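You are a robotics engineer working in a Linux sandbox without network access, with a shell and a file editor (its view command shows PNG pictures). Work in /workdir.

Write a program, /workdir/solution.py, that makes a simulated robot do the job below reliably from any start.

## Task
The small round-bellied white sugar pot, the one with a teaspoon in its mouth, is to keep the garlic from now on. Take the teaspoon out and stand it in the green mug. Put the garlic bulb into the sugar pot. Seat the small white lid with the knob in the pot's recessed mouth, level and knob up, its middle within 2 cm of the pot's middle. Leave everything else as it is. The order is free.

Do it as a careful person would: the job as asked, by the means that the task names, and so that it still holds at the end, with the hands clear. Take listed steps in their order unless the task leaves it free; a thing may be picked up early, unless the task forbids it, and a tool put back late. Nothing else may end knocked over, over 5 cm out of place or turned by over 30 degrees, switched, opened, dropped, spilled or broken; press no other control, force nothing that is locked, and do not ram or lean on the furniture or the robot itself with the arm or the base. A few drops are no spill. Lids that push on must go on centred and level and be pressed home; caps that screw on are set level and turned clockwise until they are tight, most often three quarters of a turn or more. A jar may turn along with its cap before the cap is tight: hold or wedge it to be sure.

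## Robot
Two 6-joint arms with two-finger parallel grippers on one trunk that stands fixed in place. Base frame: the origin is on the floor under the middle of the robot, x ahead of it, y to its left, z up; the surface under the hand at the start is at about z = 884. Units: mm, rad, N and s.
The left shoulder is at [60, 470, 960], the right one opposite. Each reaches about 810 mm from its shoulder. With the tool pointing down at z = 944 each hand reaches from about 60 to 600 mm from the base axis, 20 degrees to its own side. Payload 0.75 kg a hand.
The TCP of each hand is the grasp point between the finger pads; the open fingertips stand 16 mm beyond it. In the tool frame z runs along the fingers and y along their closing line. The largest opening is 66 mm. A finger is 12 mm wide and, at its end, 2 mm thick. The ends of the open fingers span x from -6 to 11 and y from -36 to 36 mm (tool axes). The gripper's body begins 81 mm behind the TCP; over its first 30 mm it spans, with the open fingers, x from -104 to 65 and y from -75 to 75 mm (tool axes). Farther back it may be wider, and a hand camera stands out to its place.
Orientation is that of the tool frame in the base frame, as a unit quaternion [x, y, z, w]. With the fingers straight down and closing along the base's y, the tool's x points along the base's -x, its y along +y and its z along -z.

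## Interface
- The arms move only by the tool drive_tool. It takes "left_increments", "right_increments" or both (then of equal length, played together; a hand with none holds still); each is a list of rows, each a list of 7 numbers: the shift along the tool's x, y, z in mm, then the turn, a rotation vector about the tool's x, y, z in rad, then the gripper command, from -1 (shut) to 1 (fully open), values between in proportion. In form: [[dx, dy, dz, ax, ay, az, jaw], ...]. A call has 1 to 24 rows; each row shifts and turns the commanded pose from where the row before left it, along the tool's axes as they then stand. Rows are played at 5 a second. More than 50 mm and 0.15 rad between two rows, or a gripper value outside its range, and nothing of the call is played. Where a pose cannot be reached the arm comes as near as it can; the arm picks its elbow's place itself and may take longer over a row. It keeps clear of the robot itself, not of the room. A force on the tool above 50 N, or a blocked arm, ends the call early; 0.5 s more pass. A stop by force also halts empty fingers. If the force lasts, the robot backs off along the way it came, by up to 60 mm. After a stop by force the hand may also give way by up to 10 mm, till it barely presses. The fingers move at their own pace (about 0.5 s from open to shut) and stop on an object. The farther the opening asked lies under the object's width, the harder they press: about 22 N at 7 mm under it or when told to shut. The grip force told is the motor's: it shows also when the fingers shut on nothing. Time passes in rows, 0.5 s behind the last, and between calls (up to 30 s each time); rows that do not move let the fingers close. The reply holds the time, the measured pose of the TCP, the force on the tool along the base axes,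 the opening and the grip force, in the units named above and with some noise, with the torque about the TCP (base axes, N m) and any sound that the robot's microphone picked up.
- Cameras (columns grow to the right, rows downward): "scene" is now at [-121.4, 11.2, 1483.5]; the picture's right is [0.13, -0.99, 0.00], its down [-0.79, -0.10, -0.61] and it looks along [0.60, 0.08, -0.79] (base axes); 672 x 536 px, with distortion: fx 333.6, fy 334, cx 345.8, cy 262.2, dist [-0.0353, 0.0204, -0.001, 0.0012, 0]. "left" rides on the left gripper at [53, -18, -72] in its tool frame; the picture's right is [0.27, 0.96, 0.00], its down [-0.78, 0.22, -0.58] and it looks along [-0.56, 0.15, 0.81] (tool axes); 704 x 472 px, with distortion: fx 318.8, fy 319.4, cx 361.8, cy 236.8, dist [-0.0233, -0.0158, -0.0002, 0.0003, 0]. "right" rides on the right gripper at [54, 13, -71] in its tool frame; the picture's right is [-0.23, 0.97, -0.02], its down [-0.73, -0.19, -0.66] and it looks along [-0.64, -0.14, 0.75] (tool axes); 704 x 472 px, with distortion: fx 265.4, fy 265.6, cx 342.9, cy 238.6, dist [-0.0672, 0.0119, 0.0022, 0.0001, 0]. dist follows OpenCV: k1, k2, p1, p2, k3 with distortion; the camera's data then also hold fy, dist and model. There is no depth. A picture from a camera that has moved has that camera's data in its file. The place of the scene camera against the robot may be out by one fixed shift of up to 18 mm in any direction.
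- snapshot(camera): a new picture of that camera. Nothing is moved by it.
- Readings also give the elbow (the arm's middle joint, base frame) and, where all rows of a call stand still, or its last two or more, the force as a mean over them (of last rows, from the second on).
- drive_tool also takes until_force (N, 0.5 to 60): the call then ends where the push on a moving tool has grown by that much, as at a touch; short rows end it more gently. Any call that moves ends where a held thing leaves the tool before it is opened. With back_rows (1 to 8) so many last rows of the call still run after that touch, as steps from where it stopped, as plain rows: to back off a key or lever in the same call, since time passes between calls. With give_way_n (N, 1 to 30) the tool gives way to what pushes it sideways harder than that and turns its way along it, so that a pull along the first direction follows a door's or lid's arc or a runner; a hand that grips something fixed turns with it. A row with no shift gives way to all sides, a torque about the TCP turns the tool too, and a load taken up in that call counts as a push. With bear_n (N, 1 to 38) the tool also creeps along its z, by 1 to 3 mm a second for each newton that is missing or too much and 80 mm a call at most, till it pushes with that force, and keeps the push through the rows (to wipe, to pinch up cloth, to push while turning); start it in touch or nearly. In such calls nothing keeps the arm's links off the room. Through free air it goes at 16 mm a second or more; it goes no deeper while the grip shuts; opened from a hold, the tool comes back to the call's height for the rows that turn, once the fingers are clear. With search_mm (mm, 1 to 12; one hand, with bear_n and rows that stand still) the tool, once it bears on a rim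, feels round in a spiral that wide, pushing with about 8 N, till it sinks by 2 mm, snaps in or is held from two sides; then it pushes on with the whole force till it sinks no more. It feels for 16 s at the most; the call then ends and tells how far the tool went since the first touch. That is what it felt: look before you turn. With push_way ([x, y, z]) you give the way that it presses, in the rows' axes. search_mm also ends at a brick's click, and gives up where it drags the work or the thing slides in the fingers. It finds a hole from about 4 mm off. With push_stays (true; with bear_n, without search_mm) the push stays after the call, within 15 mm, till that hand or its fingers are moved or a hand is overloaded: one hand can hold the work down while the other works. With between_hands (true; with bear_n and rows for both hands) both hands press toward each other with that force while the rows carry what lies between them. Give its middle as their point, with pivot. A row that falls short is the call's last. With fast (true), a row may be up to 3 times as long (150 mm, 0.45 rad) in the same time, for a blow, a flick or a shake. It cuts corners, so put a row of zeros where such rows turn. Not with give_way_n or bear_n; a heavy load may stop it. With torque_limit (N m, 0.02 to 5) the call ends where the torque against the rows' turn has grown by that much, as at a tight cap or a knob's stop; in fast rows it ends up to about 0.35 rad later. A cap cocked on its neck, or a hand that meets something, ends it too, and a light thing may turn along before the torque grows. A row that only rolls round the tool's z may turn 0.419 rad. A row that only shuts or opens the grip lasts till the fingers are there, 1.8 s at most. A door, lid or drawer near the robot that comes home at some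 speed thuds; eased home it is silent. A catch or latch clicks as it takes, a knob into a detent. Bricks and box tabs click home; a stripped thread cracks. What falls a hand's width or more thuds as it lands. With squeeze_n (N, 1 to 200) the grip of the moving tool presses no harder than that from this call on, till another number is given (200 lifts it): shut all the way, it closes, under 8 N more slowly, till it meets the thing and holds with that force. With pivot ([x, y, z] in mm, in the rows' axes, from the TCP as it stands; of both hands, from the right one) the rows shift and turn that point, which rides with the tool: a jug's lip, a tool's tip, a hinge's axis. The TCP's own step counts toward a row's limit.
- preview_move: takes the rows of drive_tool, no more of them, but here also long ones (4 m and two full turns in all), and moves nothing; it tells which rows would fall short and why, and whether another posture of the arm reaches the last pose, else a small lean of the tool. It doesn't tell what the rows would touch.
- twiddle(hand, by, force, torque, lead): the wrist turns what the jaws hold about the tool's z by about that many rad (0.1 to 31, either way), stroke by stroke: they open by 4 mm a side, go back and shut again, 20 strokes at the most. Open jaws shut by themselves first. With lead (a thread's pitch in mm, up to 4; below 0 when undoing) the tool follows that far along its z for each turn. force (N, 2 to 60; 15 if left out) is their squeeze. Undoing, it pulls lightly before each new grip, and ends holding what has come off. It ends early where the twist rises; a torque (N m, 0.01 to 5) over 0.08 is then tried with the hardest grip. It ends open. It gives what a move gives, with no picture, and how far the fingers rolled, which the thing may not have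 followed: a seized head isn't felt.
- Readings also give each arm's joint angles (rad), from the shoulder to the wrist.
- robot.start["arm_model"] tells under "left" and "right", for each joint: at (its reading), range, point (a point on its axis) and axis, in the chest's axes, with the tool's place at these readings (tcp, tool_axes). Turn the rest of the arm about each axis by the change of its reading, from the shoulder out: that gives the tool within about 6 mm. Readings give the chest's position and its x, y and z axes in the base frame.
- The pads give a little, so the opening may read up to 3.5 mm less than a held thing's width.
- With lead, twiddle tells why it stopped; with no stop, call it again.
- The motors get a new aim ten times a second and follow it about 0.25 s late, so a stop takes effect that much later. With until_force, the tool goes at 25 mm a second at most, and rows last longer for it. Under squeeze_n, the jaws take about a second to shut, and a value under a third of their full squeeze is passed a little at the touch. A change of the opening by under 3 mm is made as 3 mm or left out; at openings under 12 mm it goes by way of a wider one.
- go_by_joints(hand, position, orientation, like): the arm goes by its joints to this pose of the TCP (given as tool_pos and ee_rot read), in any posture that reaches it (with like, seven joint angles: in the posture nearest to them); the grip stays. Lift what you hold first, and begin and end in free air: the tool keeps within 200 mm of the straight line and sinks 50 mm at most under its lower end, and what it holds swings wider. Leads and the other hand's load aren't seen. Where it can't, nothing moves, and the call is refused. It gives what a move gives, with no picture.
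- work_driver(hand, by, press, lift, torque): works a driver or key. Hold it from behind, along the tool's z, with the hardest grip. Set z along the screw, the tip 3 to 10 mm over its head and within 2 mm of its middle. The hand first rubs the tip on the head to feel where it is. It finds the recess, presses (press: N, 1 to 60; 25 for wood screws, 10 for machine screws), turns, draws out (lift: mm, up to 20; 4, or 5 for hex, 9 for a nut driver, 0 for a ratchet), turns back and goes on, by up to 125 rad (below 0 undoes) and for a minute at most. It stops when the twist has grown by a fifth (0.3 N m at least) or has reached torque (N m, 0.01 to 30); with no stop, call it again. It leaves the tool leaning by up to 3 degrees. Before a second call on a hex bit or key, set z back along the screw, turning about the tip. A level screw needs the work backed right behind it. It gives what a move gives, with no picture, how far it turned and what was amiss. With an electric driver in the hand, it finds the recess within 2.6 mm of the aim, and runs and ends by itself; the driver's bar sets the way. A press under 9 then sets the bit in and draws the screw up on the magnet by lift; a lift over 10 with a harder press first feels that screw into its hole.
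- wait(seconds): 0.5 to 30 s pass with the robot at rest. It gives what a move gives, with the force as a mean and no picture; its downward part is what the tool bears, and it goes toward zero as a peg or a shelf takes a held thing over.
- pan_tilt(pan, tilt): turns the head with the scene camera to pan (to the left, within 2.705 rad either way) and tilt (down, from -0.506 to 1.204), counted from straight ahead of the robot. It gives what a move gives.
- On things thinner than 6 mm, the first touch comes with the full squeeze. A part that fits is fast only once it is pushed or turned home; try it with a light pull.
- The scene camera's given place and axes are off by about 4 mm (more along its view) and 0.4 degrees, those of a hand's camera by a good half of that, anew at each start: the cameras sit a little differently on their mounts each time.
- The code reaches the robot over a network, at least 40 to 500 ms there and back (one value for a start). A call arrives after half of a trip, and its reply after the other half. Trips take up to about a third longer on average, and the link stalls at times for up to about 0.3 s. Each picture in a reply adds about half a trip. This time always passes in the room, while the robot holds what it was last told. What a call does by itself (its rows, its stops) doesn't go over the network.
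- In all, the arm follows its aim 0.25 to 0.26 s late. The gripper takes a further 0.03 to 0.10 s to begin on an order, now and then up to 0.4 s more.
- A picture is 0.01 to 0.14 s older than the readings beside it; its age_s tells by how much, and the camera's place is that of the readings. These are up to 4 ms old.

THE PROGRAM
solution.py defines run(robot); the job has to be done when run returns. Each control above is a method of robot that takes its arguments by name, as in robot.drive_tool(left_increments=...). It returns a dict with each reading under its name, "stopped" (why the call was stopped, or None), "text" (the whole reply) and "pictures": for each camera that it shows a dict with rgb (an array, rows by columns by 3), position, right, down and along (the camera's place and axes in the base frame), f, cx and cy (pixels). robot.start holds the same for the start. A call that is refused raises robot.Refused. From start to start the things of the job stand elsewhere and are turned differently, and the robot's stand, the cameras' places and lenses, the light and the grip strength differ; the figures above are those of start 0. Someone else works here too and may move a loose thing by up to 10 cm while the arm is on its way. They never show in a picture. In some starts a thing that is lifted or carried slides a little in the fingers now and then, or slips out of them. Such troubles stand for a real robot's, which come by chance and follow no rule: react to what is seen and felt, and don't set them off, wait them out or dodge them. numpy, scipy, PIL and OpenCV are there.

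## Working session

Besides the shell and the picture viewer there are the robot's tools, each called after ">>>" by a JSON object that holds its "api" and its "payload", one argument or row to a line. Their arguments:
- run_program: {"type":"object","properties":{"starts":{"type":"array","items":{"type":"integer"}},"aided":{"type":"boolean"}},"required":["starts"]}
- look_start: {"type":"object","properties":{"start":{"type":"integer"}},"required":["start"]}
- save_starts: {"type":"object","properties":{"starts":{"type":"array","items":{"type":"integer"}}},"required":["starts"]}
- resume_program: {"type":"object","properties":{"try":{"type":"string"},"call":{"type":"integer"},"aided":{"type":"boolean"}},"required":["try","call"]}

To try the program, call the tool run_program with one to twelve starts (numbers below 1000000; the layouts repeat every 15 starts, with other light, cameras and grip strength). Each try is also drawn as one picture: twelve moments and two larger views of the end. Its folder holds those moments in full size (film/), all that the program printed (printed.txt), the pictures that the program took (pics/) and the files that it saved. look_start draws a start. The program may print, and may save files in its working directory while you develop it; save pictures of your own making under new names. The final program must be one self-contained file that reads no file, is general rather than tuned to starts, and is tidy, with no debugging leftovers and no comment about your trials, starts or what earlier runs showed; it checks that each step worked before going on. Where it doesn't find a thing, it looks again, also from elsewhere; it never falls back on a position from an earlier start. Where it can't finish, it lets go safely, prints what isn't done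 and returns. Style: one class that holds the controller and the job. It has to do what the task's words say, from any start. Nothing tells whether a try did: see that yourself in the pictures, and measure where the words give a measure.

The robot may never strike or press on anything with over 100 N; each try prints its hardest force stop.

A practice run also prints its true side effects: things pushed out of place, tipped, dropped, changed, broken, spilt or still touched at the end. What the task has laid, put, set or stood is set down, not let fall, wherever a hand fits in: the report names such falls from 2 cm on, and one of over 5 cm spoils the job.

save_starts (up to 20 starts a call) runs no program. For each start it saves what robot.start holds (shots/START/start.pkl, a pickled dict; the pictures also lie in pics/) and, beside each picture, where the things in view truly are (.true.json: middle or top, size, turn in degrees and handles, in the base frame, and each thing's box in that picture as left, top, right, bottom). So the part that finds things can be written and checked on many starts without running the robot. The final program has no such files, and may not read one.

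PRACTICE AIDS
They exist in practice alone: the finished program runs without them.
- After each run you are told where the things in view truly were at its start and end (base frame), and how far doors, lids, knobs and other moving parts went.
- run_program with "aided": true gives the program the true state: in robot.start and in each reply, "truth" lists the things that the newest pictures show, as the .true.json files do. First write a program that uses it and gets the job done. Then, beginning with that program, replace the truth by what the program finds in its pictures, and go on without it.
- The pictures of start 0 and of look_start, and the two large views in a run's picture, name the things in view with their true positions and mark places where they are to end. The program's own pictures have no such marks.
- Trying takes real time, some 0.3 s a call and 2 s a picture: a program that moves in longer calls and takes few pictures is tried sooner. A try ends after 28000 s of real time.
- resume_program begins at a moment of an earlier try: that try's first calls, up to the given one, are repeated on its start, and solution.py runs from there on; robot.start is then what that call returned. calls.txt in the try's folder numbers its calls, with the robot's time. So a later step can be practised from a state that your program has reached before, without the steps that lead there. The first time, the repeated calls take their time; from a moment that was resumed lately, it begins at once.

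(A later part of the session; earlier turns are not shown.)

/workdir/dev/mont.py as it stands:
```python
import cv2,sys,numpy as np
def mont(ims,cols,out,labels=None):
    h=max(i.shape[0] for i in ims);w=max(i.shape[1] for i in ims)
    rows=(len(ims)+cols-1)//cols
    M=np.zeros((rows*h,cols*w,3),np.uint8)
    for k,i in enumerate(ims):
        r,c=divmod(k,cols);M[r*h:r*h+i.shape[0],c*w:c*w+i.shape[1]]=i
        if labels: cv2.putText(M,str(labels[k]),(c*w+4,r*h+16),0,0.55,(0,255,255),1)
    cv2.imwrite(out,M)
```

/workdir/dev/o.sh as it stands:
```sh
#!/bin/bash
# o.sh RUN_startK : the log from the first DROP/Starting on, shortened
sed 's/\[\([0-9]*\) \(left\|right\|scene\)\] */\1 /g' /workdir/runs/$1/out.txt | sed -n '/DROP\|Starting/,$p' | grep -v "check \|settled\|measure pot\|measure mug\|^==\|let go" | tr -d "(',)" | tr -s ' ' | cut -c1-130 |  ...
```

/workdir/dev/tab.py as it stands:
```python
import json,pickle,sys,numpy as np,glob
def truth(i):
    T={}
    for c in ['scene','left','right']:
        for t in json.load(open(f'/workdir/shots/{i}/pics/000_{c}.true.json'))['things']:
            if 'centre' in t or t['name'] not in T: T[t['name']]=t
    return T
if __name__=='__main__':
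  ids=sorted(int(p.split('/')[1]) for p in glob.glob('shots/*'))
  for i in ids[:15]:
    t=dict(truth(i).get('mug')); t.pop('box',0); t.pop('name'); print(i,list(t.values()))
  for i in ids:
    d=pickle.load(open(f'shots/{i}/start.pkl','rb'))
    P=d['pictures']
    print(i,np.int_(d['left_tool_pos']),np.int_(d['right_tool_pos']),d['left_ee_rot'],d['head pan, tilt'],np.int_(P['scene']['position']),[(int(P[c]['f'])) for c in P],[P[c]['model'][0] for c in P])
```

```bash
cd /workdir/dev; cat parts/00_head.py parts/40_plan.py parts/60_job.py
```

```text
"""Stand the teaspoon in the green mug, put the garlic into the sugar pot, seat the lid.

The arms' readings are a few degrees off, so the program first calibrates both arms and
their cameras against the grain of the worktop. It then measures each thing by fitting
its outline to several pictures, and plans leaning grips that reach and keep clear.
Lengths are in mm, angles in rad; a pose is a 4 x 4 matrix in the base frame.
"""
from functools import lru_cache
from itertools import combinations, product
from operator import itemgetter
from types import SimpleNamespace as Record

import cv2
import numpy as np
from scipy.spatial.transform import Rotation

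SIDES = ("left", "right")
OTHER = {"left": "right", "right": "left"}
VESSELS = ("pot", "mug")
DEG = np.pi / 180
X, Y, Z = np.eye(3)
first_of = itemgetter(0)

# What may be amiss in an arm, and by how much: joint zeros (0:6), tilt (6:8) and place
# (8:11) of its foot, link lengths (11:13), shift and turn of its camera (13:19).
FLAW_SPREAD = np.r_[np.array([0.8, 0.6, 0.8, 2.5, 1.5, 2.5, 0.5, 0.5]) * DEG,
                    2, 2, 2, 0.7, 0.7, 3, 3, 5, np.full(3, 0.25 * DEG)]
PICTURE_SPREAD = np.r_[np.full(3, 0.3), np.full(3, 0.07 * DEG)]
JOINT_PLAY = np.array([0.08, 0.8, 0.2, 0.08, 0.1, 0.1]) * DEG
# The joint motion that raises the hand, and how far the hand sweeps for each radian of each joint.
RAISE = np.array([0, -1, 0, 0, 0, 0])
SWEEP = np.array([600, 600, 450, 200, 250, 110])
# Weights that make a shift and a turn of the hand comparable.
LEVERS = np.array([1, 1, 1, 60, 60, 60])

# The hand in its own frame. Finger sections are (z, least x, greatest x, thickness).
FULL_GAP = 66.0
FINGER_SECTIONS = ([(18, -4, 10, 4), (-25, -13, 25, 18)],
                   [(-25, -13, 27, 24), (-40, -16, 34, 30), (-52, -19, 33, 32), (-70, -26, 20, 32)])
FINGER_EDGES = np.array([[(-1.6, 33.2, 16), (8.2, 33.2, 16)],
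                         [(-6.1, 33.2, -9), (-1.6, 33.2, 16)],
                         [(8.3, 35.0, 16), (13.5, 45.5, -9)]])
HAND_BOXES = (((-25, -75, -115), (25, 75, -81)), ((30, -32, -95), (72, 32, -54)),
              ((-104, -24, -150), (-40, 24, -93)), ((-40, -40, -230), (40, 40, -115)))

# Each standing thing as round walls to keep clear of: (inner radius, outer radius, height).
WALLS = {"pot": [(35, 39.5, 65.5), (33.5, 39.5, 62), (38, 45, 50)], "mug": [(34.5, 39.5, 96)],
         "garlic": [(0, 29, 34), (0, 11, 52)], "lid": [(0, 39, 16), (0, 10, 38)]}
# How much brighter, warmer and greener than the worktop a thing may look: (least, most).
TINTS = {"mug": ((-1.5, -1.0, 0.22), (0.4, 1.5, 2.0)), "pot": ((0.1, -0.1, -0.14), (2.0, 0.45, 0.16)),
         "lid": ((0.07, -0.15, -0.18), (2.0, 0.55, 0.16)), "garlic": ((-0.4, 0.1, -0.12), (1.2, 0.7, 0.16))}

# The teaspoon along its length: half the handle's width, and the height of its edge.
SPOON_WIDTH = ((-66, -54, -34, -8, 13, 21), (3.0, 3.5, 3.0, 1.4, 0.7, 1.4))
SPOON_ARCH = ((-69, -54, -34, -8, 11, 25, 47, 70), (2.5, 1.0, 4.4, 10.4, 14.2, 12.6, 10.6, 12.0))

# The part of the worktop that the hands can reach: its middle, and its half sizes along x and y.
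WORK_MIDDLE, WORK_SPAN = np.array([470.0, 0, 0]), np.array([260, 480])

# The first look round: what each hand faces, with which roll and swing (degrees).
TOURS = {"left": [("garlic", -60, -15), ("mug", -150, -20), ("pot", -165, -20), ("pot", -70, 0), ("mug", 0, 15),
                  ("pot", 70, 0), ("garlic", 100, 10), ("mug", 160, 25), ("garlic", 170, 25)],
         "right": [("lid", 60, 15), ("lid", 160, 20), ("pot", 165, 20), ("pot", 70, 0), ("lid", 0, -15),
                   ("pot", -70, 0), ("pot", -165, -20), ("lid", -170, -25)]}

# For each thing to be moved: where it is to end, the point of it that the hand steers,
# how far above its goal it waits to be checked, and the point of the hand that pinches it.
STEPS = {"spoon": Record(goal="mug", core=(24, 0, 8), rise=108, pinch=(4, 0, 4)),
         "garlic": Record(goal="pot", core=(0, 0, 16), rise=34, pinch=(4, 0, 5)),
         "lid": Record(goal="pot", core=(0, 0, 0), rise=28, pinch=(4.5, 0, 4.5))}

# Finger gaps for each thing and for the spoon's bowl: on the way to it, when it is held,
# the least that shows it is held, and how much wider they go to let go of it.
JAWS = {"spoon": Record(opening=24.0, width=6, least=1.2, loosen=22),
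        "bowl": Record(opening=42.0, width=26, least=15, loosen=12),
        "garlic": Record(opening=FULL_GAP, width=55, least=38, loosen=4.5),
        "lid": Record(opening=FULL_GAP, width=18, least=13, loosen=16)}

    # ------------------------------------------------------------ keeping clear

    def place_of(self, name):
        return self.things[name].pose[:3, 3]

    def outward(self, side, place):
        return bearing(place - self.arms[side].shoulder)

    def nearest_first(self, place):
        return sorted(SIDES, key=lambda side: apart(place, self.arms[side].shoulder))

    def held_by(self, side):
        return [name for name, thing in self.things.items() if thing.where == side]

    def lose_load(self, side):
        """Notes that the hand holds nothing any more, and where the thing last was."""
        for thing in map(self.things.get, self.held_by(side)):
            thing.where, thing.pose = None, self.tool(side) @ thing.hold

    def bulk(self, side):
        """Points of the hand and of what it holds, in the tool frame."""
        loads = [carry(self.things[name].hold, BULKS[name]) for name in self.held_by(side)]
        return np.concatenate([hand_points(round(self.gap(side))), *loads])

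    def walls(self, side, ignore=None):
        """All that this hand must keep clear of, as rows of (x, y, inner radius, outer radius, top)."""
        rows = [(0, 0, 0, 1e4, self.worktop), (-1e5, 0, 1e5 + self.free_depth(), 2e5, self.worktop + 190)]
        rows += [(x, y, 0, 30, z + 30) for x, y, z in carry(self.tool(OTHER[side]), self.bulk(OTHER[side])[::5])]
        for name, thing in self.things.items():
            if name == ignore or thing.pose is None or thing.where in SIDES or (name, thing.where) == ("garlic", "pot"):
                continue
            x, y, z = thing.pose[:3, 3]
            if thing.where is None:
                rows.append((x, y, 0, 150, self.worktop + (WALLS[name][0][2] if name in WALLS else 0)))
                continue
            if name == "spoon":
                rows += [(*point[:2], 0, 4, point[2] + 1) for point in carry(thing.pose, BULKS[name][::2])]
            elif tilt_of(thing.pose) > 15 * DEG:
                x, y, z = carry(thing.pose, 16 * Z)
                rows.append((x, y, 0, WALLS[name][0][1] + 4, z + 30))
            else:
                rows += [(x, y, inner, outer, z + top) for inner, outer, top in thing.scale * np.array(WALLS[name])]
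            if name == "mug":
                rows += [(*carry(thing.pose, out * X)[:2], 0, 13, z + 86) for out in (50, 67)]
            spoon = self.things["spoon"]
            if name in VESSELS and spoon.where is None and spoon.pose is not None:
                rows.append((x, y, 0, 60, z + 135))
        return np.array(rows)

    def free_depth(self):
        """How far ahead the worktop counts as free: tall things may stand behind those of the job."""
        depths = [thing.pose[0, 3] for thing in self.things.values() if thing.where == "worktop"]
        return max(depths, default=WORK_MIDDLE[0]) + 115

    def travel(self, side, goal, pace=35.0):
        """Goes to a pose through free air, by way of raised postures if something is in between."""
        start, end = self.joints(side), self.posture(side, goal, 0.0)
        if end is None:
            raise RuntimeError(f"the {side} arm cannot reach {goal[:3, 3].round()}")
        points, walls = self.bulk(side), self.walls(side)

        def room(postures):
            return min(clearance(carry(self.forward(side, q), points), walls) for q in postures)

        wanted, routes = min(room([start, end]) - 1, 30), []
        for first, last in sorted(product((0, 3, 6, 10, 15, 22), repeat=2), key=sum):
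            route = [(q + lift * DEG * RAISE).clip(*(self.arms[side].limits + (0.02, -0.02)).T)
                     for q, lift in ((start, 0), (start, first), (end, last), (end, 0))]
            legs = [np.linspace(a, b, int(np.abs(b - a) @ SWEEP / 20) + 2) for a, b in zip(route, route[1:])]
            routes.append((room(np.concatenate(legs)), route[1:]))
            if routes[-1][0] >= wanted:
                break
        least, route = max(routes, key=first_of)
        if least < min(wanted - 4, 8):
            raise RuntimeError(f"the {side} arm has no clear way to {goal[:3, 3].round()}")
        self.follow(side, route, pace)

    def carry_low(self, side, goal):
        """Carries the load only as high as it must, so that it has not far to fall if it slips."""
        start, points, walls = self.tool(side), self.bulk(side), self.walls(side)
        twist = twist_to(goal, start)
        wanted = min(15, *(clearance(carry(pose, points), walls) - 1 for pose in (start, goal)))
        shares = np.linspace(0, 1, int(max(np.hypot(*twist[:2]) / 12, np.linalg.norm(twist[3:]) / 0.1)) + 3)
        routes = []
        for bow in (0, 30, -30, 60, -60):
            poses = [shifted(nudged(start, twist * share), bow * np.sin(np.pi * share) * unit(np.cross(Z, twist[:3]))
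                             + (min(twist[2], 0) - twist[2] * share) * Z) for share in shares]
            rises = np.array([next((rise for rise in range(0, 160, 5)
                                    if clearance(carry(pose, points) + rise * Z, walls) >= wanted), 999.0)
                              for pose in poses], float)
            rises[[0, -1]] = max(-twist[2], 0), max(twist[2], 0)
            ramp = np.max(rises - 22 * (len(shares) - 1) * np.abs(shares - shares[:, None]), axis=1)
            poses = [shifted(pose, rise * Z) for pose, rise in zip(poses, ramp)] + [goal]
            postures = [self.posture(side, pose, 0.0) for pose in poses]
            if unbroken([self.joints(side), *postures]):
                routes.append((ramp.mean() + abs(bow) / 5, postures))
        if not routes:
            return self.travel(side, goal, 20)
        self.follow(side, min(routes, key=first_of)[1], 26)

    def park(self, side):
        place = np.r_[self.arms[side].shoulder[:2] + (240, 0), self.worktop + 270]
        if np.linalg.norm(self.tool(side)[:3, 3] - place) > 30:
            self.travel(side, pose_of(place, leaning(0, 10 * DEG, 0)), 45)

    def vantage(self, side, place, roll, swing=0, lean=30, distance=90):
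        """Brings the hand to where its camera faces the place, as nearly as asked (angles in degrees)."""
        points, walls = self.bulk(side), self.walls(side)
        changes = product((0, 8, 16, 24, 32, -10, -20), (0, -12, 12, -25, 25), (0, 20, 45, 80, 130, 200))
        for more_lean, more_swing, farther in sorted(changes, key=lambda c: abs(c[0]) + abs(c[1]) + c[2] / 3):
            axes = leaning(self.outward(side, place) + (swing + more_swing) * DEG, (lean + more_lean) * DEG, roll * DEG)
            pose = aimed(axes, (25 - 0.36 * (distance + farther), 0, distance + farther), place)
            if (self.posture(side, pose) is not None and clearance(carry(pose, points), walls) > 36
                    and carry(pose, points)[:, 2].min() > self.worktop + 85):
                self.travel(side, pose)
                return True
        return False

    # ------------------------------------------------------------ choosing grips

    def spoon_grips(self):
        """Ways to grip the spoon across its width, best by the handle, as (cost, tool pose)."""
        spoon = self.things["spoon"]
        for angle, roll, cant in product(range(-125, 126, 10), (0, np.pi), (0, 8, -8, 17, -17, 27, -27)):
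            axes = spoon.pose[:3, :3] @ turn(cant * DEG * X) @ about_y((90 + angle) * DEG) @ about_z(roll)
            unseen = axes[:, 0] @ spoon.pose[:3, 0] < -0.3
            for along in (-58, -54, -46, -36, -26, -16, 0, 16, 46) if axes[2, 2] < -0.2 else ():
                place = carry(spoon.pose, spoon.scale * np.r_[along, 0, np.interp(along, *SPOON_ARCH)])
                pose = aimed(axes, STEPS["spoon"].pinch, place)
                tips = carry(pose, hand_points(jaws("spoon", inverse(pose) @ spoon.pose).opening)[:8])
                lower, higher = sorted(tips[:, 2].reshape(2, 4).min(axis=1))
                lift = max(self.worktop - 0.5 - lower, 0)
                if higher + lift < place[2] - 1:
                    cost = abs(abs(angle) - 55) + abs(cant) + max(3 * (-50 - along), (46 + along) / 2)
                    yield cost + 4 * lift + 25 * unseen, shifted(pose, lift * Z)

    def grips(self, name, side):
        """Ways to grip the thing where it lies, as (cost, tool pose)."""
        if name == "spoon":
            yield from self.spoon_grips()
            return
        thing = self.things[name]
        place = carry(thing.pose, thing.scale * np.array({"lid": (0, 0, 31), "garlic": STEPS["garlic"].core}[name]))
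        tipped = swung(Z, thing.pose[:3, 2]) if name == "lid" else np.eye(3)
        for lean, swing, roll in product(range(5, 66, 5), range(-72, 73, 12), (180, 160, -160, 0)):
            axes = tipped @ leaning(self.outward(side, place) + swing * DEG, lean * DEG, roll * DEG)
            cost = abs(lean - 27) + abs(swing) / 5 + min(180 - abs(roll), 45)
            yield cost + 30 * abs(axes[:, 1] @ thing.pose[:3, 2]), aimed(axes, STEPS[name].pinch, place)

    def settings(self, name, side):
        """Poses in which the thing may be let go at its goal, as (cost, pose)."""
        step = STEPS[name]
        foot, scale = self.place_of(step.goal), self.things[step.goal].scale
        if name == "spoon":
            poses = [(20 - abs(tilt), aimed(axes @ about_y((90 - tilt) * DEG), step.core, foot))
                     for axes in all_round(12) for tilt in (-20, -10, 0, 7, 14, 20)]
            return [(cost, shifted(pose, (foot[2] + 10 - carry(pose, BULKS[name])[:, 2].min()) * Z)) for cost, pose in poses]
        across = about_z(self.outward(side, foot))[:, 1]
        if name == "lid":
            return [(8 * tip, pose_of(foot + (61 * scale + 0.3 * tip) * Z, turn(-tip * DEG * across) @ axes))
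                    for axes in all_round(6) for tip in (0, 3, 6, 10)]
        return [(2 * rise + tip, aimed(turn(-tip * DEG * across) @ axes @ self.things[name].pose[:3, :3], step.core,
                                       foot + (66 * scale + rise) * Z))
                for axes in all_round(8) for rise in range(0, 17, 2) for tip in (0, 10, 20)]

    def spare_settings(self, name, side):
        """Poses in which the thing may be laid on free worktop, best where it is easy to take on, as (cost, pose)."""
        walls, taker = self.walls(side, name)[1:], self.nearest_first(self.place_of(STEPS[name].goal))[0]
        faces, heights = (SPOON_FACES, (3, 12)) if name == "spoon" else ([np.eye(4)], (3,))
        for place, axes in product(self.spare_places, all_round(20)):
< truncated 13 characters >oom = clearance(carry(pose_of(place, axes), BULKS[name]), walls)
            grip = pose_of(place - 46 * axes[:, 0] + 12 * Z, axes @ leaning(0, 35 * DEG))
            handy = name != "spoon" or (self.workable(taker, grip, -65 * grip[:3, 2], 22 * Z) is not None
                                        and clearance(carry(grip, hand_points(JAWS[name].opening)), walls) > 12)
            cost = abs(place[1] - 40) / 5 + (50 - room) + 120 * (not handy)
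            for face, height in product(faces, heights) if room > 12 else ():
                yield cost + 2 * height, pose_of(place + height * Z, axes) @ face

    def low_settings(self, name, side):
        """For a held thing that cannot be laid flat: poses as near to free worktop as the hand allows."""
        hold, points, walls = self.things[name].hold, self.bulk(side), self.walls(side)[1:]
        for place, lean, swing, roll in product(self.spare_places, range(10, 71, 15), (-40, 0, 40), range(0, 360, 30)):
            tool = aimed(leaning(self.outward(side, place) + swing * DEG, lean * DEG, roll * DEG), hold[:3, 3], place)
            height = self.worktop + 4 - carry(tool, points)[:, 2].min()
            room = clearance(carry(tool, points) + height * Z, walls)
            if room > 10:
                yield 4 * height - room + 50, shifted(tool, height * Z) @ hold

    def workable(self, side, pose, *ways):
        """The posture at the pose, if the arm can also go from there along each of the ways."""
        posture = self.posture(side, pose)
        if posture is not None and all(unbroken([posture, self.posture(side, shifted(pose, way), 0.7)]) for way in ways):
            return posture
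        return None

    def choose_setting(self, name, side, settings, hold, start):
        """The cheapest setting that the arm reaches with the hand clear: (cost, tool pose), or None."""
        gaps, walls, best = jaws(name, hold), self.walls(side, name), None
        fingers = hand_points(round((self.gap(side) if self.held_by(side) else gaps.width) + gaps.loosen))
        to_tool = inverse(hold)
        for cost, pose in sorted(settings, key=first_of):
            if best and cost >= best[0]:
                break
            tool = pose @ to_tool
            posture = self.workable(side, tool, STEPS[name].rise * Z) if tool[2, 2] < 0 else None
            if posture is None:
                continue
            cost += 2 * abs(posture[5] - start[5]) + strain(posture) + 40 * max(tool[2, 2] + 0.7, 0)
            if (not best or cost < best[0]) and clearance(carry(tool, fingers), walls) > 0:
                best = cost, tool
        return best

    def choose_grip(self, name):
        """The cheapest grip that takes the thing to its goal, or else to a better place: (side, pose)."""
        for destinations in (self.settings, self.spare_settings):
            options = []
            for side in self.nearest_first(self.place_of(name)):
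                self.add_grips(options, name, side, list(destinations(name, side)))
            if options:
                return min(options, key=first_of)[1:]
        raise RuntimeError(f"no grip reaches the {name}")

    def add_grips(self, options, name, side, settings):
        """Adds this hand's cheapest grips that lead to one of the settings, as (cost, side, pose)."""
        thing, walls = self.things[name], self.walls(side, name)
        handicap = apart(self.place_of(name), self.arms[side].shoulder) / 10
        for cost, pose in sorted(self.grips(name, side), key=first_of):
            if options and cost + handicap + 10 + 2 * len(options) > min(options, key=first_of)[0]:
                return
            posture = self.workable(side, pose, -65 * pose[:3, 2], self.way_out(name))
            if posture is None:
                continue
            hold = inverse(pose) @ thing.pose
            fingers = np.r_[hand_points(jaws(name, hold).opening), hand_points(jaws(name, hold).width)[:48]]
            hand = carry(pose, fingers)
            room = min(clearance(np.r_[hand, hand - 30 * pose[:3, 2], hand - 65 * pose[:3, 2]], walls[1:]),
                       clearance(hand[fingers[:, 2] < -30], walls[:1]))
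            setting = room > 3 and self.choose_setting(name, side, settings, hold, posture)
            if setting:
                options.append((cost + handicap + strain(posture) + 2 * max(9 - room, 0) + setting[0], side, pose))

    def way_out(self, name):
        """The lift that frees a thing from where it lies; a spoon in the pot must clear it even if it droops."""
        thing = self.things[name]
        if (name, thing.where) == ("spoon", "pot"):
            return 80 * Z - 35 * thing.pose[:3, 0]
        return 22 * Z

    # ------------------------------------------------------------ handling

    def approach(self, name):
        """Brings the open fingers close to the thing, looking on the way: (side, the grip's pose)."""
        thing = self.things[name]
        for _ in range(4):
            side, pose = self.choose_grip(name)
            planned, hold = self.place_of(name), inverse(pose) @ thing.pose
            print("  grip", side, "lean", round(180 - tilt_of(pose) / DEG), "at", carry(inverse(hold), STEPS[name].pinch)[0].round(), self.posture(side, pose) / DEG)  # DEV
            # What was found again just where this camera missed it is merely hard to see from here.
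            hidden = thing.missed_at is not None and apart(thing.missed_at, planned) < 6
            self.park(OTHER[side])
            self.travel(side, shifted(pose, -65 * pose[:3, 2]))
            for near in (False, True):
                if near:
                    if jaws(name, hold).opening < FULL_GAP:
                        self.set_gap(side, jaws(name, hold).opening)
                    self.glide(side, shifted(pose, -25 * pose[:3, 2]))
                if not self.measure(name, self.look(side)) and not hidden:
                    thing.where, thing.missed_at = None, planned
                    raise RuntimeError(f"the {name} is not where it was")
                pose = thing.pose @ inverse(hold)
                lifted = self.posture(side, shifted(pose, self.way_out(name)), 0.1)
                if apart(planned, self.place_of(name)) > 6 or lifted is None:
                    self.withdraw(side)
                    break
            else:
                return side, pose
        raise RuntimeError(f"the {name} does not stay put")

    def pick_up(self, name):
        """Grips the thing and lifts it free, and tells with which hand."""
        thing = self.things[name]
        side, pose = self.approach(name)
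        gaps, lift = jaws(name, inverse(pose) @ thing.pose), self.way_out(name)
        thing.where = None
        self.glide(side, shifted(pose, 5 * Z), 8)
        self.settle(side, pose, STEPS[name].pinch)
        felt = gaps.least < self.set_gap(side, 0) < gaps.width + 6
        print("  gap", self.gap(side))  # DEV
        # A spoon that has rolled onto its faces is too thin to be felt, so the camera has to tell.
        if felt or name == "spoon":
            thing.where, thing.hold = side, inverse(self.tool(side)) @ thing.pose
            self.glide(side, shifted(pose, lift), 8)
            if felt or self.came_along(name, side):
                return side
            self.glide(side, pose, 8)
            self.lose_load(side)
        raise RuntimeError(f"the fingers missed the {name}")

    def came_along(self, name, side):
        """Whether the thing is gone from where it lay, and shows in the fingers."""
        thing, view = self.things[name], self.look(side)
        stayed = agreement(view, SHAPES[name], thing.pose, thing.scale, patch(6, 1.5)).max()
        return stayed < 0.4 and self.check_hold(name, side, [view])

    def check_hold(self, name, side, views):
        """Measures how the thing now sits in the fingers, for it may have slid, swung or rolled. False if unseen."""
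        thing, tool, pivot = self.things[name], self.tool(side), pose_of(STEPS[name].pinch)
        length, shifts = thing.hold[:3, 0], patch(8, 2) @ tool[:3, [0, 2, 1]].T
        swings = {"spoon": range(-42, 43, 3), "lid": range(-24, 25, 6), "garlic": [0]}[name]
        leeway = doubt(2, 2) if name == "garlic" else doubt(2, 2, 3, 6)
        to_beat, held = 0.3, thing.hold
        for rolls, skews in [((0,), (0,)), ((-90, -60, -30, 0, 30, 60, 90), (-6, 0, 6))][:1 + (name == "spoon")]:
            turns = [turn(swing * DEG * Y) @ turn(skew * DEG * np.cross(length, Y)) @ turn(roll * DEG * length)
                     for swing, skew, roll in product(swings, skews, rolls)]
            poses = [tool @ pivot @ pose_of(0 * Z, axes) @ inverse(pivot) @ held for axes in turns]
            score, pose = best_fit(views, SHAPES[name], poses, shifts, thing.scale, leeway)
            print("  hold", round(score, 2), twist_to(inverse(tool) @ pose, held) / np.r_[1, 1, 1, DEG, DEG, DEG], self.gap(side))  # DEV
            if score > to_beat:
                thing.hold, to_beat = inverse(tool) @ pose, score + 0.08
            if score > 0.52:
                break
        return thing.hold is not held

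    def deliver(self, name, side):
        """Carries the held thing over its goal, checks both with the two hands' cameras, and sets it in."""
        thing, step, watching = self.things[name], STEPS[name], False
        for _ in range(4):
            setting = self.choose_setting(name, side, self.settings(name, side), thing.hold, self.joints(side))
            if setting is None:
                raise RuntimeError(f"this grip cannot bring the {name} to the {step.goal}")
            goal = setting[1]
            if watching and np.linalg.norm(twist_to(shifted(goal, step.rise * Z), self.tool(side)) * LEVERS) < 25:
                print("  set lean", round(180 - tilt_of(goal) / DEG), "z", (goal @ thing.hold)[2, 3] - self.worktop)  # DEV
                return self.set_down(name, side, goal, step.rise - 18)
            self.park(OTHER[side])
            if name == "spoon":
                self.travel(side, shifted(goal, step.rise * Z), 22)
            else:
                self.carry_low(side, shifted(goal, step.rise * Z))
            mouth = self.place_of(step.goal) + (WALLS[step.goal][0][2] + 10) * Z
            watching = self.vantage(OTHER[side], mouth, 0, 0, 38, 130)
            view = self.look(OTHER[side] if watching else "scene")
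            if not self.measure(step.goal, view):
                self.things[step.goal].views = []
                raise RuntimeError(f"the {step.goal} is not where it was")
            self.check_hold(name, side, [view][:watching] + [self.look(side)])
            watching = True
        raise RuntimeError(f"the {name} does not come over the {step.goal}")

    def set_down(self, name, side, goal, entry):
        """Lines the held thing up at the entry height, lowers it, lets go and withdraws."""
        thing, step = self.things[name], STEPS[name]
        core = carry(thing.hold, step.core)
        self.glide(side, shifted(goal, (entry + 3) * Z), 8)
        self.settle(side, shifted(goal, entry * Z), core, 4.0 if name == "spoon" else 1.0)
        if entry > 20:
            self.glide(side, shifted(goal, 8 * Z))
        self.settle(side, goal, core, 1.8, 3)
        self.lose_load(side)
        self.set_gap(side, self.gap(side) + jaws(name, thing.hold).loosen)
        self.withdraw(side)

    def withdraw(self, side):
        """Lifts the empty fingers off what they were at, draws them back and opens them."""
        for way in (18 * Z, -45 * self.tool(side)[:3, 2] + 8 * Z):
            postures = self.straight(side, shifted(self.tool(side), way))
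            if postures:
                self.follow(side, postures, 12)
        if self.gap(side) < FULL_GAP - 2:
            self.set_gap(side, FULL_GAP)

    def lay_down(self, name, side):
        """Lays the held thing on free worktop."""
        hold = self.things[name].hold
        self.park(OTHER[side])
        for settings in (self.spare_settings, self.low_settings):
            setting = self.choose_setting(name, side, settings(name, side), hold, self.joints(side))
            if setting:
                self.carry_low(side, shifted(setting[1], 25 * Z))
                return self.set_down(name, side, setting[1], 8)
        raise RuntimeError(f"there is nowhere to lay the {name} down")

    def free_hands(self):
        """Lays down what is still held, and gets both hands clear."""
        for side in SIDES:
            for name in self.held_by(side):
                self.lay_down(name, side)
            if self.gap(side) < FULL_GAP - 2:
                self.set_gap(side, self.gap(side) + 12)
            if self.tool(side)[2, 3] < self.worktop + 120 or self.gap(side) < FULL_GAP - 2:
                self.withdraw(side)

    # ------------------------------------------------------------ the job

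    def is_done(self, name):
        thing = self.things[name]
        if thing.where != STEPS[name].goal:
            return False
        offset = self.place_of(name) - self.place_of("pot")
        return name != "lid" or (np.hypot(*offset[:2]) < 7 and tilt_of(thing.pose) < 5 * DEG
                                 and offset[2] < 63 * self.things["pot"].scale)

    def bring(self, name):
        """Does one step of the job, starting over whenever something goes amiss."""
        step = STEPS[name]
        for _ in range(12):
            print("==", name, self.readings["t"])  # DEV
            try:
                self.free_hands()
                self.check_scene()
                if not self.things[step.goal].views:
                    self.find(step.goal)
                if not self.things[name].where:
                    self.find(name)
                if not self.is_done(name):
                    side = self.pick_up(name)
                    self.deliver(name, side)
                    self.examine(name, self.place_of(step.goal) + WALLS[step.goal][0][2] * Z, 0, (side, OTHER[side]))
                if self.is_done(name):
                    return
            except (RuntimeError, self.robot.Refused) as trouble:
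                print(f"Starting over with the {name}: {trouble}")
        raise LookupError(f"the {name} would not go into the {step.goal}")

    def work(self):
        try:
            self.survey()
            for name in STEPS:
                self.bring(name)
        except (LookupError, RuntimeError, self.robot.Refused) as trouble:
            print(f"Giving up: {trouble}")
        for tidy in (self.free_hands, lambda: self.park("left"), lambda: self.park("right")):
            try:
                tidy()
            except (RuntimeError, self.robot.Refused) as trouble:
                print(f"Could not clear the hands: {trouble}")
        left = [f"the {name} is not in the {step.goal}" for name, step in STEPS.items() if not self.is_done(name)]
        print("Not done: " + "; ".join(left) if left else "Done.")


def run(robot):
    Job(robot).work()
```

```bash
cd /workdir/dev; cat mc4.py; echo ------; cat mc3.py; echo -----; cat mc.py | head -60
```

```text
# the regular case with small errors of place, and with a thing moved by up to 100 mm
from mc import *
for moved in sys.argv[1:]:
  out=[]
  for seed in range(60):
    rng=np.random.default_rng(seed);j=setup(seed%15);off=np.r_[rng.normal(0,5,2),0]
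    for t in j.things.values(): t.pose=S.shifted(t.pose,off)
    j.things['spoon'].pose=S.nudged(j.things['spoon'].pose,rng.normal(0,[1,1,1,.04,.04,.04]))
    for a in j.arms.values(): a.flaws=rng.normal(0,S.FLAW_SPREAD)
    d=np.zeros(3)
    while moved!='none':
        d=S.about_z(rng.uniform(0,6.3))[:,0]*rng.uniform(50,100);c=j.place_of(moved)+d
        if all(S.apart(c,j.place_of(o))>S.WALLS[o][-1][1]+S.WALLS[moved][0][1]+40 for o in S.WALLS if o!=moved): j.things[moved].pose=S.shifted(j.things[moved].pose,d);break
    if moved=='pot': j.things['spoon'].pose=S.shifted(j.things['spoon'].pose,d)
    for n in S.STEPS:
        r=plan(j,n);j.things[n].where=None;j.things[n].pose=None
        if 'IND' in r or 'no grip' in r: out.append(f"{seed%15}{n[0]}{'I' if 'IND' in r else 'N'}")
  print(moved,*sorted(out),flush=True)
------
# full chains: grips until a direct one
from mc import *
for kind in sys.argv[2:]:
    res=[];t0=time.time()
    for seed in range(int(sys.argv[1])):
        j,n,a=case(kind,seed);t=j.things[n];r='L'
        for k in range(4):
            try: side,g=j.choose_grip(n)
            except RuntimeError: r='N%d'%k;break
            h=S.inverse(g)@t.pose;q=j.posture(side,g)
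            if j.choose_setting(n,side,j.settings(n,side),h,q): r=str(k);break
            t.pose=j.choose_setting(n,side,j.spare_settings(n,side),h,q)[1]@h;t.where='worktop';t.pose[2,3]=j.worktop+(12 if t.pose[2,2]<0 else 0)
        res.append(r)
    print(kind,*res,round(time.time()-t0),flush=True)
-----
from plan_t import *
D=S.DEG;Z=S.Z
def case(kind,seed):
    rng=np.random.default_rng(seed);j=setup(seed%15);pot,mug=j.place_of('pot'),j.place_of('mug');sp=j.things['spoon'];a=rng.uniform(-np.pi,np.pi);n='spoon'
    if kind=='flat':
        while True:
            a=rng.uniform(-np.pi,np.pi)
            p=S.pose_of(pot+rng.uniform(0,1)*(mug-pot)+np.r_[rng.normal(0,45,2),0],S.about_z(a))@S.SPOON_FACES[int(rng.random()<0.3)]
            if S.clearance(S.carry(p,S.BULKS['spoon']),j.walls('left','spoon')[1:])>0: break
        sp.pose,sp.where=p,'worktop'
    elif kind=='pot': sp.pose,sp.where=S.pose_of(pot,S.about_z(a))@S.pose_of((-30,0,50.5),S.about_y(45.5*D)),'pot'
    elif kind=='rim': a=rng.normal(-1.5,0.6);sp.pose=S.pose_of(pot+np.r_[rng.normal(0,6,2),62],S.about_z(a))
    else:
        n=kind;sp.pose,sp.where=S.pose_of(mug,S.about_z(2.5))@S.pose_of((-14,0,60),S.about_y(57*D)),'mug';t=j.things[n];h=j.place_of(n)
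        if n=='lid': j.things['garlic'].where='pot'
        while True:
            c=pot+rng.uniform(0,1)*(h-pot)+np.r_[rng.normal(0,70,2),0]
            p=S.aimed(S.about_z(a)@S.about_y(135*D),(0,0,16),c+24.3*Z) if n=='garlic' and rng.random()<0.5 else S.pose_of(c)
            if S.clearance(S.carry(p,S.BULKS[n]),j.walls('left',n)[1:])>0 and c[0]>pot[0]-130: break
        t.pose=p
    return j,n,a
if __name__=='__main__':
  for kind in sys.argv[2:]:
    bad=[];T=[];ind=0
    for seed in range(int(sys.argv[1])):
        j,n,a=case(kind,seed);t=time.time();r=plan(j,n);T.append(time.time()-t);ind+='INDIRECT' in r
        if 'no grip' in r: bad.append((seed,np.int_(j.place_of(n)-j.place_of('pot'))[:2].tolist(),round(a/D)))
    print(kind,'indirect',ind,'none',bad,'time',np.mean(T).round(1),max(T).__round__(1),flush=True)
```

```bash
cd /workdir/dev; cat parts/30_class.py
```

```text
class Job:
    """Drives the robot and does the job."""

    def __init__(self, robot):
        self.robot = robot
        self.readings = dict(robot.start)
        self.arms = {side: self.describe_arm(side) for side in SIDES}
        self.cruise = min(self.read_pose(side)[2, 3] for side in SIDES)
        self.worktop = self.cruise - 250
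        self.scene_shift = np.zeros(3)
        self.views, self.links = [], []
        self.first_scene, self.spare_places = None, []
        # A thing is on the "worktop", on the pot's "rim", in the "pot" or "mug", in a hand, or lost (None).
        self.things = {name: Record(where=None, pose=None, scale=1.0, views=[], leeway=doubt(3),
                                    hold=None, missed_at=None) for name in SHAPES}

    # ------------------------------------------------------------ kinematics

    def describe_arm(self, side):
        model = self.robot.start["arm_model"][side]
        shoulder, elbow, wrist = np.array(model["point"])[[1, 3, 5]]
        upper = elbow - shoulder
        slant = np.arctan2(upper @ np.cross(model["axis"][1], Z), upper[2])
        return Record(shoulder=shoulder + self.readings["chest position"], crank=slant - model["at"][1],
                      links=np.linalg.norm([upper, wrist - elbow], axis=1),
                      hand=np.linalg.norm(model["tcp"] - wrist), sense=np.sign(model["axis"][0][2]),
                      limits=np.delete(model["range"], 2, axis=0), flaws=np.zeros(len(FLAW_SPREAD)),
                      command=self.read_pose(side), aim=self.joints(side), bias=np.zeros(6),
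                      heading=np.zeros(6), gap=FULL_GAP, mount=None)

    def joints(self, side):
        return np.delete(self.readings[side + "_joint angles"], 2)

    def gap(self, side):
        return self.readings[side + "_finger_gap"]

    def read_pose(self, side):
        axes = Rotation.from_quat(self.readings[side + "_ee_rot"]).as_matrix()
        return pose_of(self.readings[side + "_tool_pos"], axes)

    def forward(self, side, joints, flaws=None):
        """The tool's pose at these joint readings; by default with the flaws found so far."""
        arm = self.arms[side]
        flaws = arm.flaws if flaws is None else flaws
        q, (upper, fore) = joints + flaws[:6], arm.links + flaws[11:13]
        foot = turn([*flaws[6:8], 0]) @ about_z(arm.sense * q[0])
        axes = foot @ about_y(q[1] + q[2])
        wrist = arm.shoulder + flaws[8:11] + upper * foot @ about_y(q[1] + arm.crank)[:, 2] + fore * axes[:, 2]
        axes = axes @ about_z(arm.sense * q[3]) @ about_y(q[4]) @ about_z(arm.sense * q[5])
        return pose_of(wrist + arm.hand * axes[:, 2], axes)

    def as_read(self, side, joints):
        return self.forward(side, joints, 0 * FLAW_SPREAD)

    def posture(self, side, pose, margin=1.0):
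        """Joint readings that truly bring the tool to the pose, or None if it is out of reach."""
        arm = self.arms[side]
        upper, fore = arm.links + arm.flaws[11:13]
        foot = turn([*arm.flaws[6:8], 0])
        wrist = (pose[:3, 3] - arm.hand * pose[:3, 2] - arm.shoulder - arm.flaws[8:11]) @ foot
        span, out = np.linalg.norm(wrist), np.hypot(*wrist[:2])
        if span > upper + fore - 3 - 5 * margin or out < 120 + 20 * margin:
            return None
        bend = np.arccos((span ** 2 - upper ** 2 - fore ** 2) / (2 * upper * fore))
        slant = np.arctan2(out, wrist[2]) - np.arctan2(fore * np.sin(bend), upper + fore * np.cos(bend))
        rest = (foot @ about_z(bearing(wrist)) @ about_y(slant + bend)).T @ pose[:3, :3]
        joints = np.array([arm.sense * bearing(wrist), slant - arm.crank, bend + arm.crank,
                           arm.sense * bearing(rest[:, 2]), np.arccos(rest[2, 2].clip(-1, 1)),
                           arm.sense * np.arctan2(rest[2, 1], -rest[2, 0])]) - arm.flaws[:6]
        room = min((joints - arm.limits[:, 0]).min(), (arm.limits[:, 1] - joints).min(), joints[4] - 8 * DEG)
        return joints if room > (1.5 + 3 * margin) * DEG else None

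    def tool(self, side):
        """Where the tool truly is."""
        joints = self.joints(side)
        return self.forward(side, joints) @ inverse(self.as_read(side, joints)) @ self.read_pose(side)

    # ------------------------------------------------------------ motion

    def drive(self, side, commands, gaps=None):
        """Plays the commanded poses, one a row, and the finger gaps with them."""
        arm, rows = self.arms[side], []
        for command, gap in zip(commands, [arm.gap] * len(commands) if gaps is None else gaps):
            rows.append([*twist_to(inverse(arm.command) @ command, np.eye(4)).tolist(), float(2 * gap / FULL_GAP - 1)])
            arm.command, arm.gap = command, gap
        for first in range(0, len(rows), 24):
            reply = self.robot.drive_tool(**{side + "_increments": rows[first:first + 24]})
            self.readings.update(reply)
            if reply["stopped"]:
                arm.command, arm.aim = self.read_pose(side), self.joints(side)
                arm.bias, arm.heading = np.zeros(6), np.zeros(6)
                if "left the tool" in reply["stopped"]:
                    self.lose_load(side)
                raise RuntimeError(f"the {side} arm stopped: {reply['stopped']}")

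    def follow(self, side, postures, pace=30.0):
        """Goes through the postures at pace mm a row, leading each joint by its play."""
        arm = self.arms[side]
        commands, last = [], arm.command
        lead = arm.bias + JOINT_PLAY * arm.heading
        for goal in postures:
            change = goal - arm.aim
            arm.heading = np.where(np.abs(change) > 0.03 * DEG, np.sign(change), arm.heading)
            lead = arm.bias + JOINT_PLAY * arm.heading
            arc = [self.as_read(side, arm.aim + change * share) for share in np.linspace(0, 1, 9)]
            steps = np.array([twist_to(b, a) for a, b in zip(arc, arc[1:])])
            far, round_ = 8 * np.linalg.norm(steps.reshape(-1, 2, 3), axis=2).max(axis=0)
            rows = int(max(far / pace, round_ / min(0.125, pace / 150))) + 1
            for share in np.arange(1, rows + 1) / rows:
                step = twist_to(self.as_read(side, arm.aim + change * share + lead), last)
                parts = int(max(np.linalg.norm(step[:3]) / 49, np.linalg.norm(step[3:]) / 0.148)) + 1
                commands += [nudged(last, step * (k + 1) / parts) for k in range(parts)]
                last = commands[-1]
            arm.aim = goal
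        self.drive(side, commands)
        arm.bias = (arm.bias + arm.aim - self.joints(side)).clip(-2 * DEG, 2 * DEG)
        arm.aim = self.joints(side)

    def straight(self, side, goal):
        """Postures along the straight way to a pose, or None if the arm cannot go it."""
        start = self.tool(side)
        twist = twist_to(goal, start)
        count = int(max(np.linalg.norm(twist[:3]) / 25, np.linalg.norm(twist[3:]) / 0.11)) + 1
        postures = [self.posture(side, nudged(start, twist * (k + 1) / count), 0.0) for k in range(count)]
        return postures if unbroken([self.joints(side), *postures]) else None

    def glide(self, side, goal, pace=12.0):
        postures = self.straight(side, goal)
        if postures is None:
            raise RuntimeError(f"the {side} arm has no straight way to {goal[:3, 3].round()}")
        self.follow(side, postures, pace)

    def settle(self, side, goal, point, within=1.0, tries=6):
        """Trims the joints till a point of the tool frame is where the goal puts it."""
        weights = np.array([1, 1, 1, 12, 12, 12])
        for _ in range(tries):
            miss = twist_to(goal @ pose_of(point), self.tool(side) @ pose_of(point))
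            if np.linalg.norm(miss[:3]) < within:
                break
            joints = self.joints(side)
            effect = slopes(lambda q: self.forward(side, q) @ pose_of(point), joints, np.full(6, 1e-4))
            # The shoulder has by far the most play, so it stays still if the others can make up for it.
            for stiffness in (1e8, 1e2):
                matrix = effect * weights[:, None]
                change = np.linalg.solve(matrix.T @ matrix + np.diag([3e4, stiffness, 3e2, 1e2, 1e2, 1e2]),
                                         matrix.T @ (miss * weights))
                left = miss - effect @ change
                if np.linalg.norm(left[3:]) < 2 * DEG and np.linalg.norm(left[:3]) < 0.6 * within:
                    break
            self.follow(side, [joints + 0.8 * change], pace=6)
        print("  settled", _, carry(goal, point) - carry(self.tool(side), point))  # DEV

    def set_gap(self, side, gap):
        """Eases the fingers to the gap, and tells where they stop."""
        now = self.gap(side)
        gaps = [*np.linspace(now, gap, int(abs(gap - now) / 12) + 2)[1:], gap, gap]
        self.drive(side, [self.arms[side].command] * len(gaps), np.clip(gaps, 0, FULL_GAP))
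        return self.gap(side)

    # ------------------------------------------------------------ calibration

    def look(self, camera, learn=False):
        """Takes a picture; with learn, it also goes into the calibration."""
        picture = self.robot.snapshot(camera=camera)["pictures"][camera]
        axes = Rotation.from_matrix(np.column_stack([picture[k] for k in ("right", "down", "along")]))
        view = Record(camera=camera, photo=(np.uint8(picture["rgb"]).tobytes(), picture["rgb"].shape),
                      focal=np.array([picture["f"], picture.get("fy", picture["f"])]),
                      middle=np.array([picture["cx"], picture["cy"]]) - 0.5, dist=picture.get("dist", np.zeros(5)),
                      free=np.ones(picture["rgb"].shape[:2], np.float32), slack=np.zeros(6), marks=None,
                      mouth=None, eye=pose_of(picture["position"], axes.as_matrix()))
        view.widest = 1.3 * np.sum((view.middle / view.focal) ** 2)
        if camera not in SIDES:
            view.eye = shifted(view.eye, self.scene_shift)
            return view
        arm = self.arms[camera]
        if arm.mount is None:
            arm.mount = inverse(self.read_pose(camera)) @ view.eye
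        view.joints, view.gap = self.joints(camera), self.gap(camera)
        view.mount = inverse(self.as_read(camera, view.joints)) @ view.eye
        view.eye = self.eye_of(view, arm.flaws)
        for side, sign, sections in product(SIDES, (-1, 1), FINGER_SECTIONS):
            corners = carry(self.tool(side), [(x, sign * (self.gap(side) / 2 + y), z) for z, *across, thick in sections
                                              for x in across for y in (-1.5, thick)])
            if side == camera or carry(inverse(view.eye), corners)[:, 2].min() > 30:
                blot(view.free, project(view, corners))
        if not learn:
            return view
        if view.eye[2, 2] < -0.35:
            view.marks = grain_marks(view, self.worktop)
        for index, other in enumerate(self.views):
            lines = view.marks and other.marks and shared_marks(other, view, self.worktop)
            if lines:
                self.links.append((index, len(self.views), *lines))
        self.views.append(view)
        return view

    def eye_of(self, view, flaws):
        return self.forward(view.camera, view.joints, flaws) @ nudged(view.mount, flaws[13:])

    def fingertip_evidence(self, side, reach):
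        """How far the open fingers' edges lie from where the camera's mount puts them, and the slopes."""
        arm = self.arms[side]
        views = [v for v in self.views if v.camera == side and v.gap > FULL_GAP - 0.5][:10]
        if len(views) < 5:
            return np.zeros(0), np.zeros((0, 6))
        image = blur(np.mean([tone(v.photo).mean(axis=-1) for v in views], axis=0), 0.8)
        edges = np.concatenate([FINGER_EDGES, FINGER_EDGES[:, ::-1] * (1, -1, 1)])
        points = edges[:, :1] + np.diff(edges, axis=1) * np.linspace(0.2, 0.8, 7)[:, None]

        def pixels(twist):
            return project(views[0], points, nudged(arm.mount, arm.flaws[13:] + twist))

        now = pixels(np.zeros(6))
        outward = unit(now[:, -1] - now[:, 0]) @ np.array([[0, -1], [1, 0]])
        across = now[:, :, None] + outward[:, None, None] * np.arange(-reach, reach + 0.1, 0.5)[:, None]
        found = 0.5 * peak_offset(np.gradient(np.exp(sample(image, across)).mean(axis=1), axis=1))
        slope = [np.sum((pixels(step) - now).mean(axis=1) * outward, axis=1) for step in np.eye(6) * 1e-3]
        return -found, np.array(slope).T * 1e3

    def calibrate(self, rounds=6):
        """Finds the arms' flaws and the worktop's height that make all pictures agree."""
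        count = len(FLAW_SPREAD)
        block = {side: 1 + k * count + np.arange(count) for k, side in enumerate(SIDES)}
        spread = np.r_[1e4, FLAW_SPREAD, FLAW_SPREAD, np.tile(PICTURE_SPREAD, len(self.views))]
        for leeway in 0.4 * 2.5 ** np.arange(rounds)[::-1]:
            state = np.concatenate([[0], *(self.arms[s].flaws for s in SIDES), *(v.slack for v in self.views)])
            matrix, pull = np.diag(spread ** -2), -state * spread ** -2

            def add(columns, slope, miss, weight):
                np.add.at(matrix, np.ix_(columns, columns), slope.T @ (slope * weight[:, None]))
                np.add.at(pull, columns, -slope.T @ (weight * miss))

            columns, chains = [], []
            for k, view in enumerate(self.views):
                columns.append(np.r_[block[view.camera], 1 + 2 * count + 6 * k + np.arange(6)])
                chains.append(np.c_[slopes(lambda flaws: self.eye_of(view, flaws), self.arms[view.camera].flaws,
                                           FLAW_SPREAD * 1e-3), np.eye(6)])
            for a, b, lines_a, lines_b in self.links:
                here, by_a, rise_a = on_plane(self.views[a].eye, lines_a, self.worktop)
                there, by_b, rise_b = on_plane(self.views[b].eye, lines_b, self.worktop)
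                miss = (here - there).ravel()
                add(np.r_[0, columns[a], columns[b]], np.c_[rise_a - rise_b, by_a @ chains[a], -by_b @ chains[b]],
                    miss, 0.5 / (leeway ** 2 + miss ** 2) * (leeway / 0.4) ** 1.5)
            for side in SIDES:
                miss, slope = self.fingertip_evidence(side, 14 if leeway > 3 else 4)
                add(block[side][13:], slope, miss, 3 / (1 + (miss / (3 * leeway)) ** 2))
            state += np.linalg.solve(matrix, pull)
            self.worktop += state[0]
            for side in SIDES:
                self.arms[side].flaws = state[block[side]]
            for view, slack in zip(self.views, state[1 + 2 * count:].reshape(-1, 6)):
                view.slack = slack
                view.eye = nudged(self.eye_of(view, self.arms[view.camera].flaws), slack)
```

```bash
cd /workdir/dev; cat rp.py; echo -----; cat plan_t.py; echo ----; cat dump.py; echo; ./o.sh 022_start73 | head -40
```

```text
import pickle,glob,cv2,numpy as np,sys,importlib.util
from mont import mont
np.set_printoptions(precision=2,suppress=True,linewidth=170)
def module(path):
    sp=importlib.util.spec_from_file_location('m',path);m=importlib.util.module_from_spec(sp);sp.loader.exec_module(m);return m
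def current():
    open('/workdir/dev/sol.py','w').write(''.join(open(f).read() for f in sorted(glob.glob('/workdir/dev/parts/*.py'))));return module('/workdir/dev/sol.py')
class End(BaseException): pass
class Replay:
    class Refused(Exception): pass
    def __init__(s,run,stop=10**9):
        s.dir=glob.glob(f'/workdir/runs/{run}*')[0];s.all=pickle.load(open(s.dir+'/log.pkl','rb'));s.start=s.all[0][2];s.log=s.all[:1];s.stop=stop
        s.files=dict(zip([k for k,l in enumerate(s.all) if l[0]=='snapshot'],sorted((f for f in glob.glob(s.dir+'/pics/*.png') if '/000_' not in f),key=lambda f:int(f.split('/')[-1].split('_')[0]))))
    def own(s): return module(s.dir+'/solution.py')
    def reply(s,k):
        r=s.all[k][2]
        for p in r.get('pictures',{}).values(): p['rgb']=cv2.imread(s.files[k])[:,:,::-1]
        return r
    def __getattr__(s,name):
        def call(**kw):
            k=len(s.log)
            if k>=len(s.all) or k>s.stop or s.all[k][0]!=name: raise End(k)
            s.log.append(s.all[k]);return s.reply(k)
        return call
    def view(s,job,k,**kw):
        for l in s.all[1:k]:
            if 'left_tool_pos' in l[2]: job.readings.update(l[2])
        s.log=s.all[:k];s.stop=10**9;return job.look(s.all[k][1]['camera'],**kw)
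def img(v): return np.frombuffer(v.photo[0],np.uint8).reshape(v.photo[1])[:,:,::-1].copy()
-----
from rp import *
from tab import truth
import time
S=current()
N={'pot':'sugar bowl','lid':'sugar bowl lid','garlic':'garlic bulb','mug':'mug'}
def centre(T,n):
    t=T[N[n]]
    if 'top' in t: return np.array(t['top'])
    c=np.array(t['centre'])
    if n=='mug': c=c-S.about_z(np.radians(t['yaw']))[:,0]*(t['size'][0]-t['size'][1])/2
    return c
class F0:
    def __init__(s,i): s.start=pickle.load(open(f'/workdir/shots/{i}/start.pkl','rb'))
    def snapshot(s,camera): return s.start
def setup(i):
    j=S.Job(F0(i));T=truth(i);z=j.worktop=T['sugar bowl']['foot_top_z'][0];D=S.DEG
    j.tool=lambda side:S.pose_of((300,470*(1 if side=='left' else -1),1200),S.leaning(0,0,0))
    for n in S.WALLS:
        c=centre(T,n);c[2]=z;j.things[n].pose=S.pose_of(c,S.about_z(T['mug'].get('yaw',0)*D));j.things[n].where='worktop'
    j.things['spoon'].pose=S.pose_of(j.things['pot'].pose[:3,3]+[0,0,62.5],S.about_z(T['teaspoon']['yaw']*D));j.things['spoon'].where='rim'
    j.spare_places=S.places_among(np.array([j.place_of(n) for n in S.WALLS]))
    return j
def plan(j,n):
    D=S.DEG
    try:
        side,g=j.choose_grip(n);h=S.inverse(g)@j.things[n].pose;r=j.choose_setting(n,side,j.settings(n,side),h,j.posture(side,g))
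        if not r: return f'{n} {side} INDIRECT'
        p2=r[1];p=p2@h
        return f"{n} {side[0]} {180-S.tilt_of(g)/D:.0f}>{180-S.tilt_of(p2)/D:.0f} z{p[2,3]-j.worktop:.0f} q6 {j.posture(side,g)[5]/D:.0f}>{j.posture(side,p2)[5]/D:.0f}"
    except RuntimeError as e: return str(e)
if __name__=='__main__':
  for i in range(15):
    j=setup(i);o=[];t=time.time()
    for n in S.STEPS: o.append(plan(j,n));j.things[n].where=None;j.things[n].pose=None
    print(i,' | '.join(o),round(time.time()-t,1))
----
# replays runs with their own code and dumps every recognise() call
from rp import *
import re,io,contextlib,os
KEY={'lid':'sugar bowl lid','garlic':'garlic bulb','spoon':'teaspoon','pot':'sugar bowl','mug':'mug'}
for run in sys.argv[2:]:
  for d in sorted(glob.glob(f'/workdir/runs/{run}*/')):
    tag=d.split('/')[-2]
    if not os.path.exists(d+'log.pkl'): continue
    R=Replay(tag+'/../'+tag) if 0 else Replay.__new__(Replay)
    R.dir=d;R.all=pickle.load(open(d+'log.pkl','rb'));R.start=R.all[0][2];R.log=R.all[:1];R.stop=10**9
    R.files=dict(zip([k for k,l in enumerate(R.all) if l[0]=='snapshot'],sorted((f for f in glob.glob(d+'pics/*.png') if '/000_' not in f),key=lambda f:int(f.split('/')[-1].split('_')[0]))))
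    M=R.own();drops=[(int(a),int(b)) for a,b in re.findall(r'DROP \w+ (\d+) (\d+)',open(d+'out.txt').read())]
    class G:
        def uniform(s,*a): k,n=drops.pop(0);return (k+.5)/(n-4)
    M.RNG=G();rec=M.Job.recognise;n=[0]
    def recognise(self,name,views,place,radius):
        if name in sys.argv[1].split(','):
            T={}
            for l in R.log:
                for t in l[2].get('truth',[]):
                    if 'centre' in t: T[t['name']]=t
            st={k:v for k,v in vars(self).items() if k not in('robot','readings','things','first_scene')}
            st['things']={k:M.Record(**{**vars(t),'views':[]}) for k,t in self.things.items()}
            vs=[M.Record(**{**vars(v),'marks':None,'free':np.uint8(v.free)}) for v in views]
            pickle.dump((st,name,vs,place,radius,T),open(f'cases/{name}_{tag}_{len(R.log)-1:03}.pkl','wb'));n[0]+=1
        return rec(self,name,views,place,radius)
    M.Job.recognise=recognise
    try:
        with contextlib.redirect_stdout(io.StringIO()): M.Job(R).work()
    except (End,Exception) as e: pass
    print(tag,n[0],len(R.log),len(R.all),flush=True)

Starting over with the lid: the right arm stopped: stopped in row 3 right hand: the held thing left the tool; the commanded pose i
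139 lead lid [ 431.52 -296.51 916.56]
141 143 145 recognise lid [worktop 0.83] [ 432.57 -292.21 -0.01] tilt 0.0
 grip right lean 25 at 0.0 [ 30.34 2.1 119.73 -17.34 36.74 -151.9 ]
148 measure lid right [ 432.68 -292.16 886.55] [0.12 0.05] 0.86
150 measure lid right [ 432.57 -292.26 886.52] [-0.06 -0.06] 0.85
 gap 18.4
160 hold 0.69 [0.49 1.3 1.2 1.54 0.51 0.82] 18.4
 set lean 26 z 59.81689693064527
 recognise lid [worktop -0.03 pot 0.81] [474.61 -27.42 57.3 ] tilt 2.0
Done.
```

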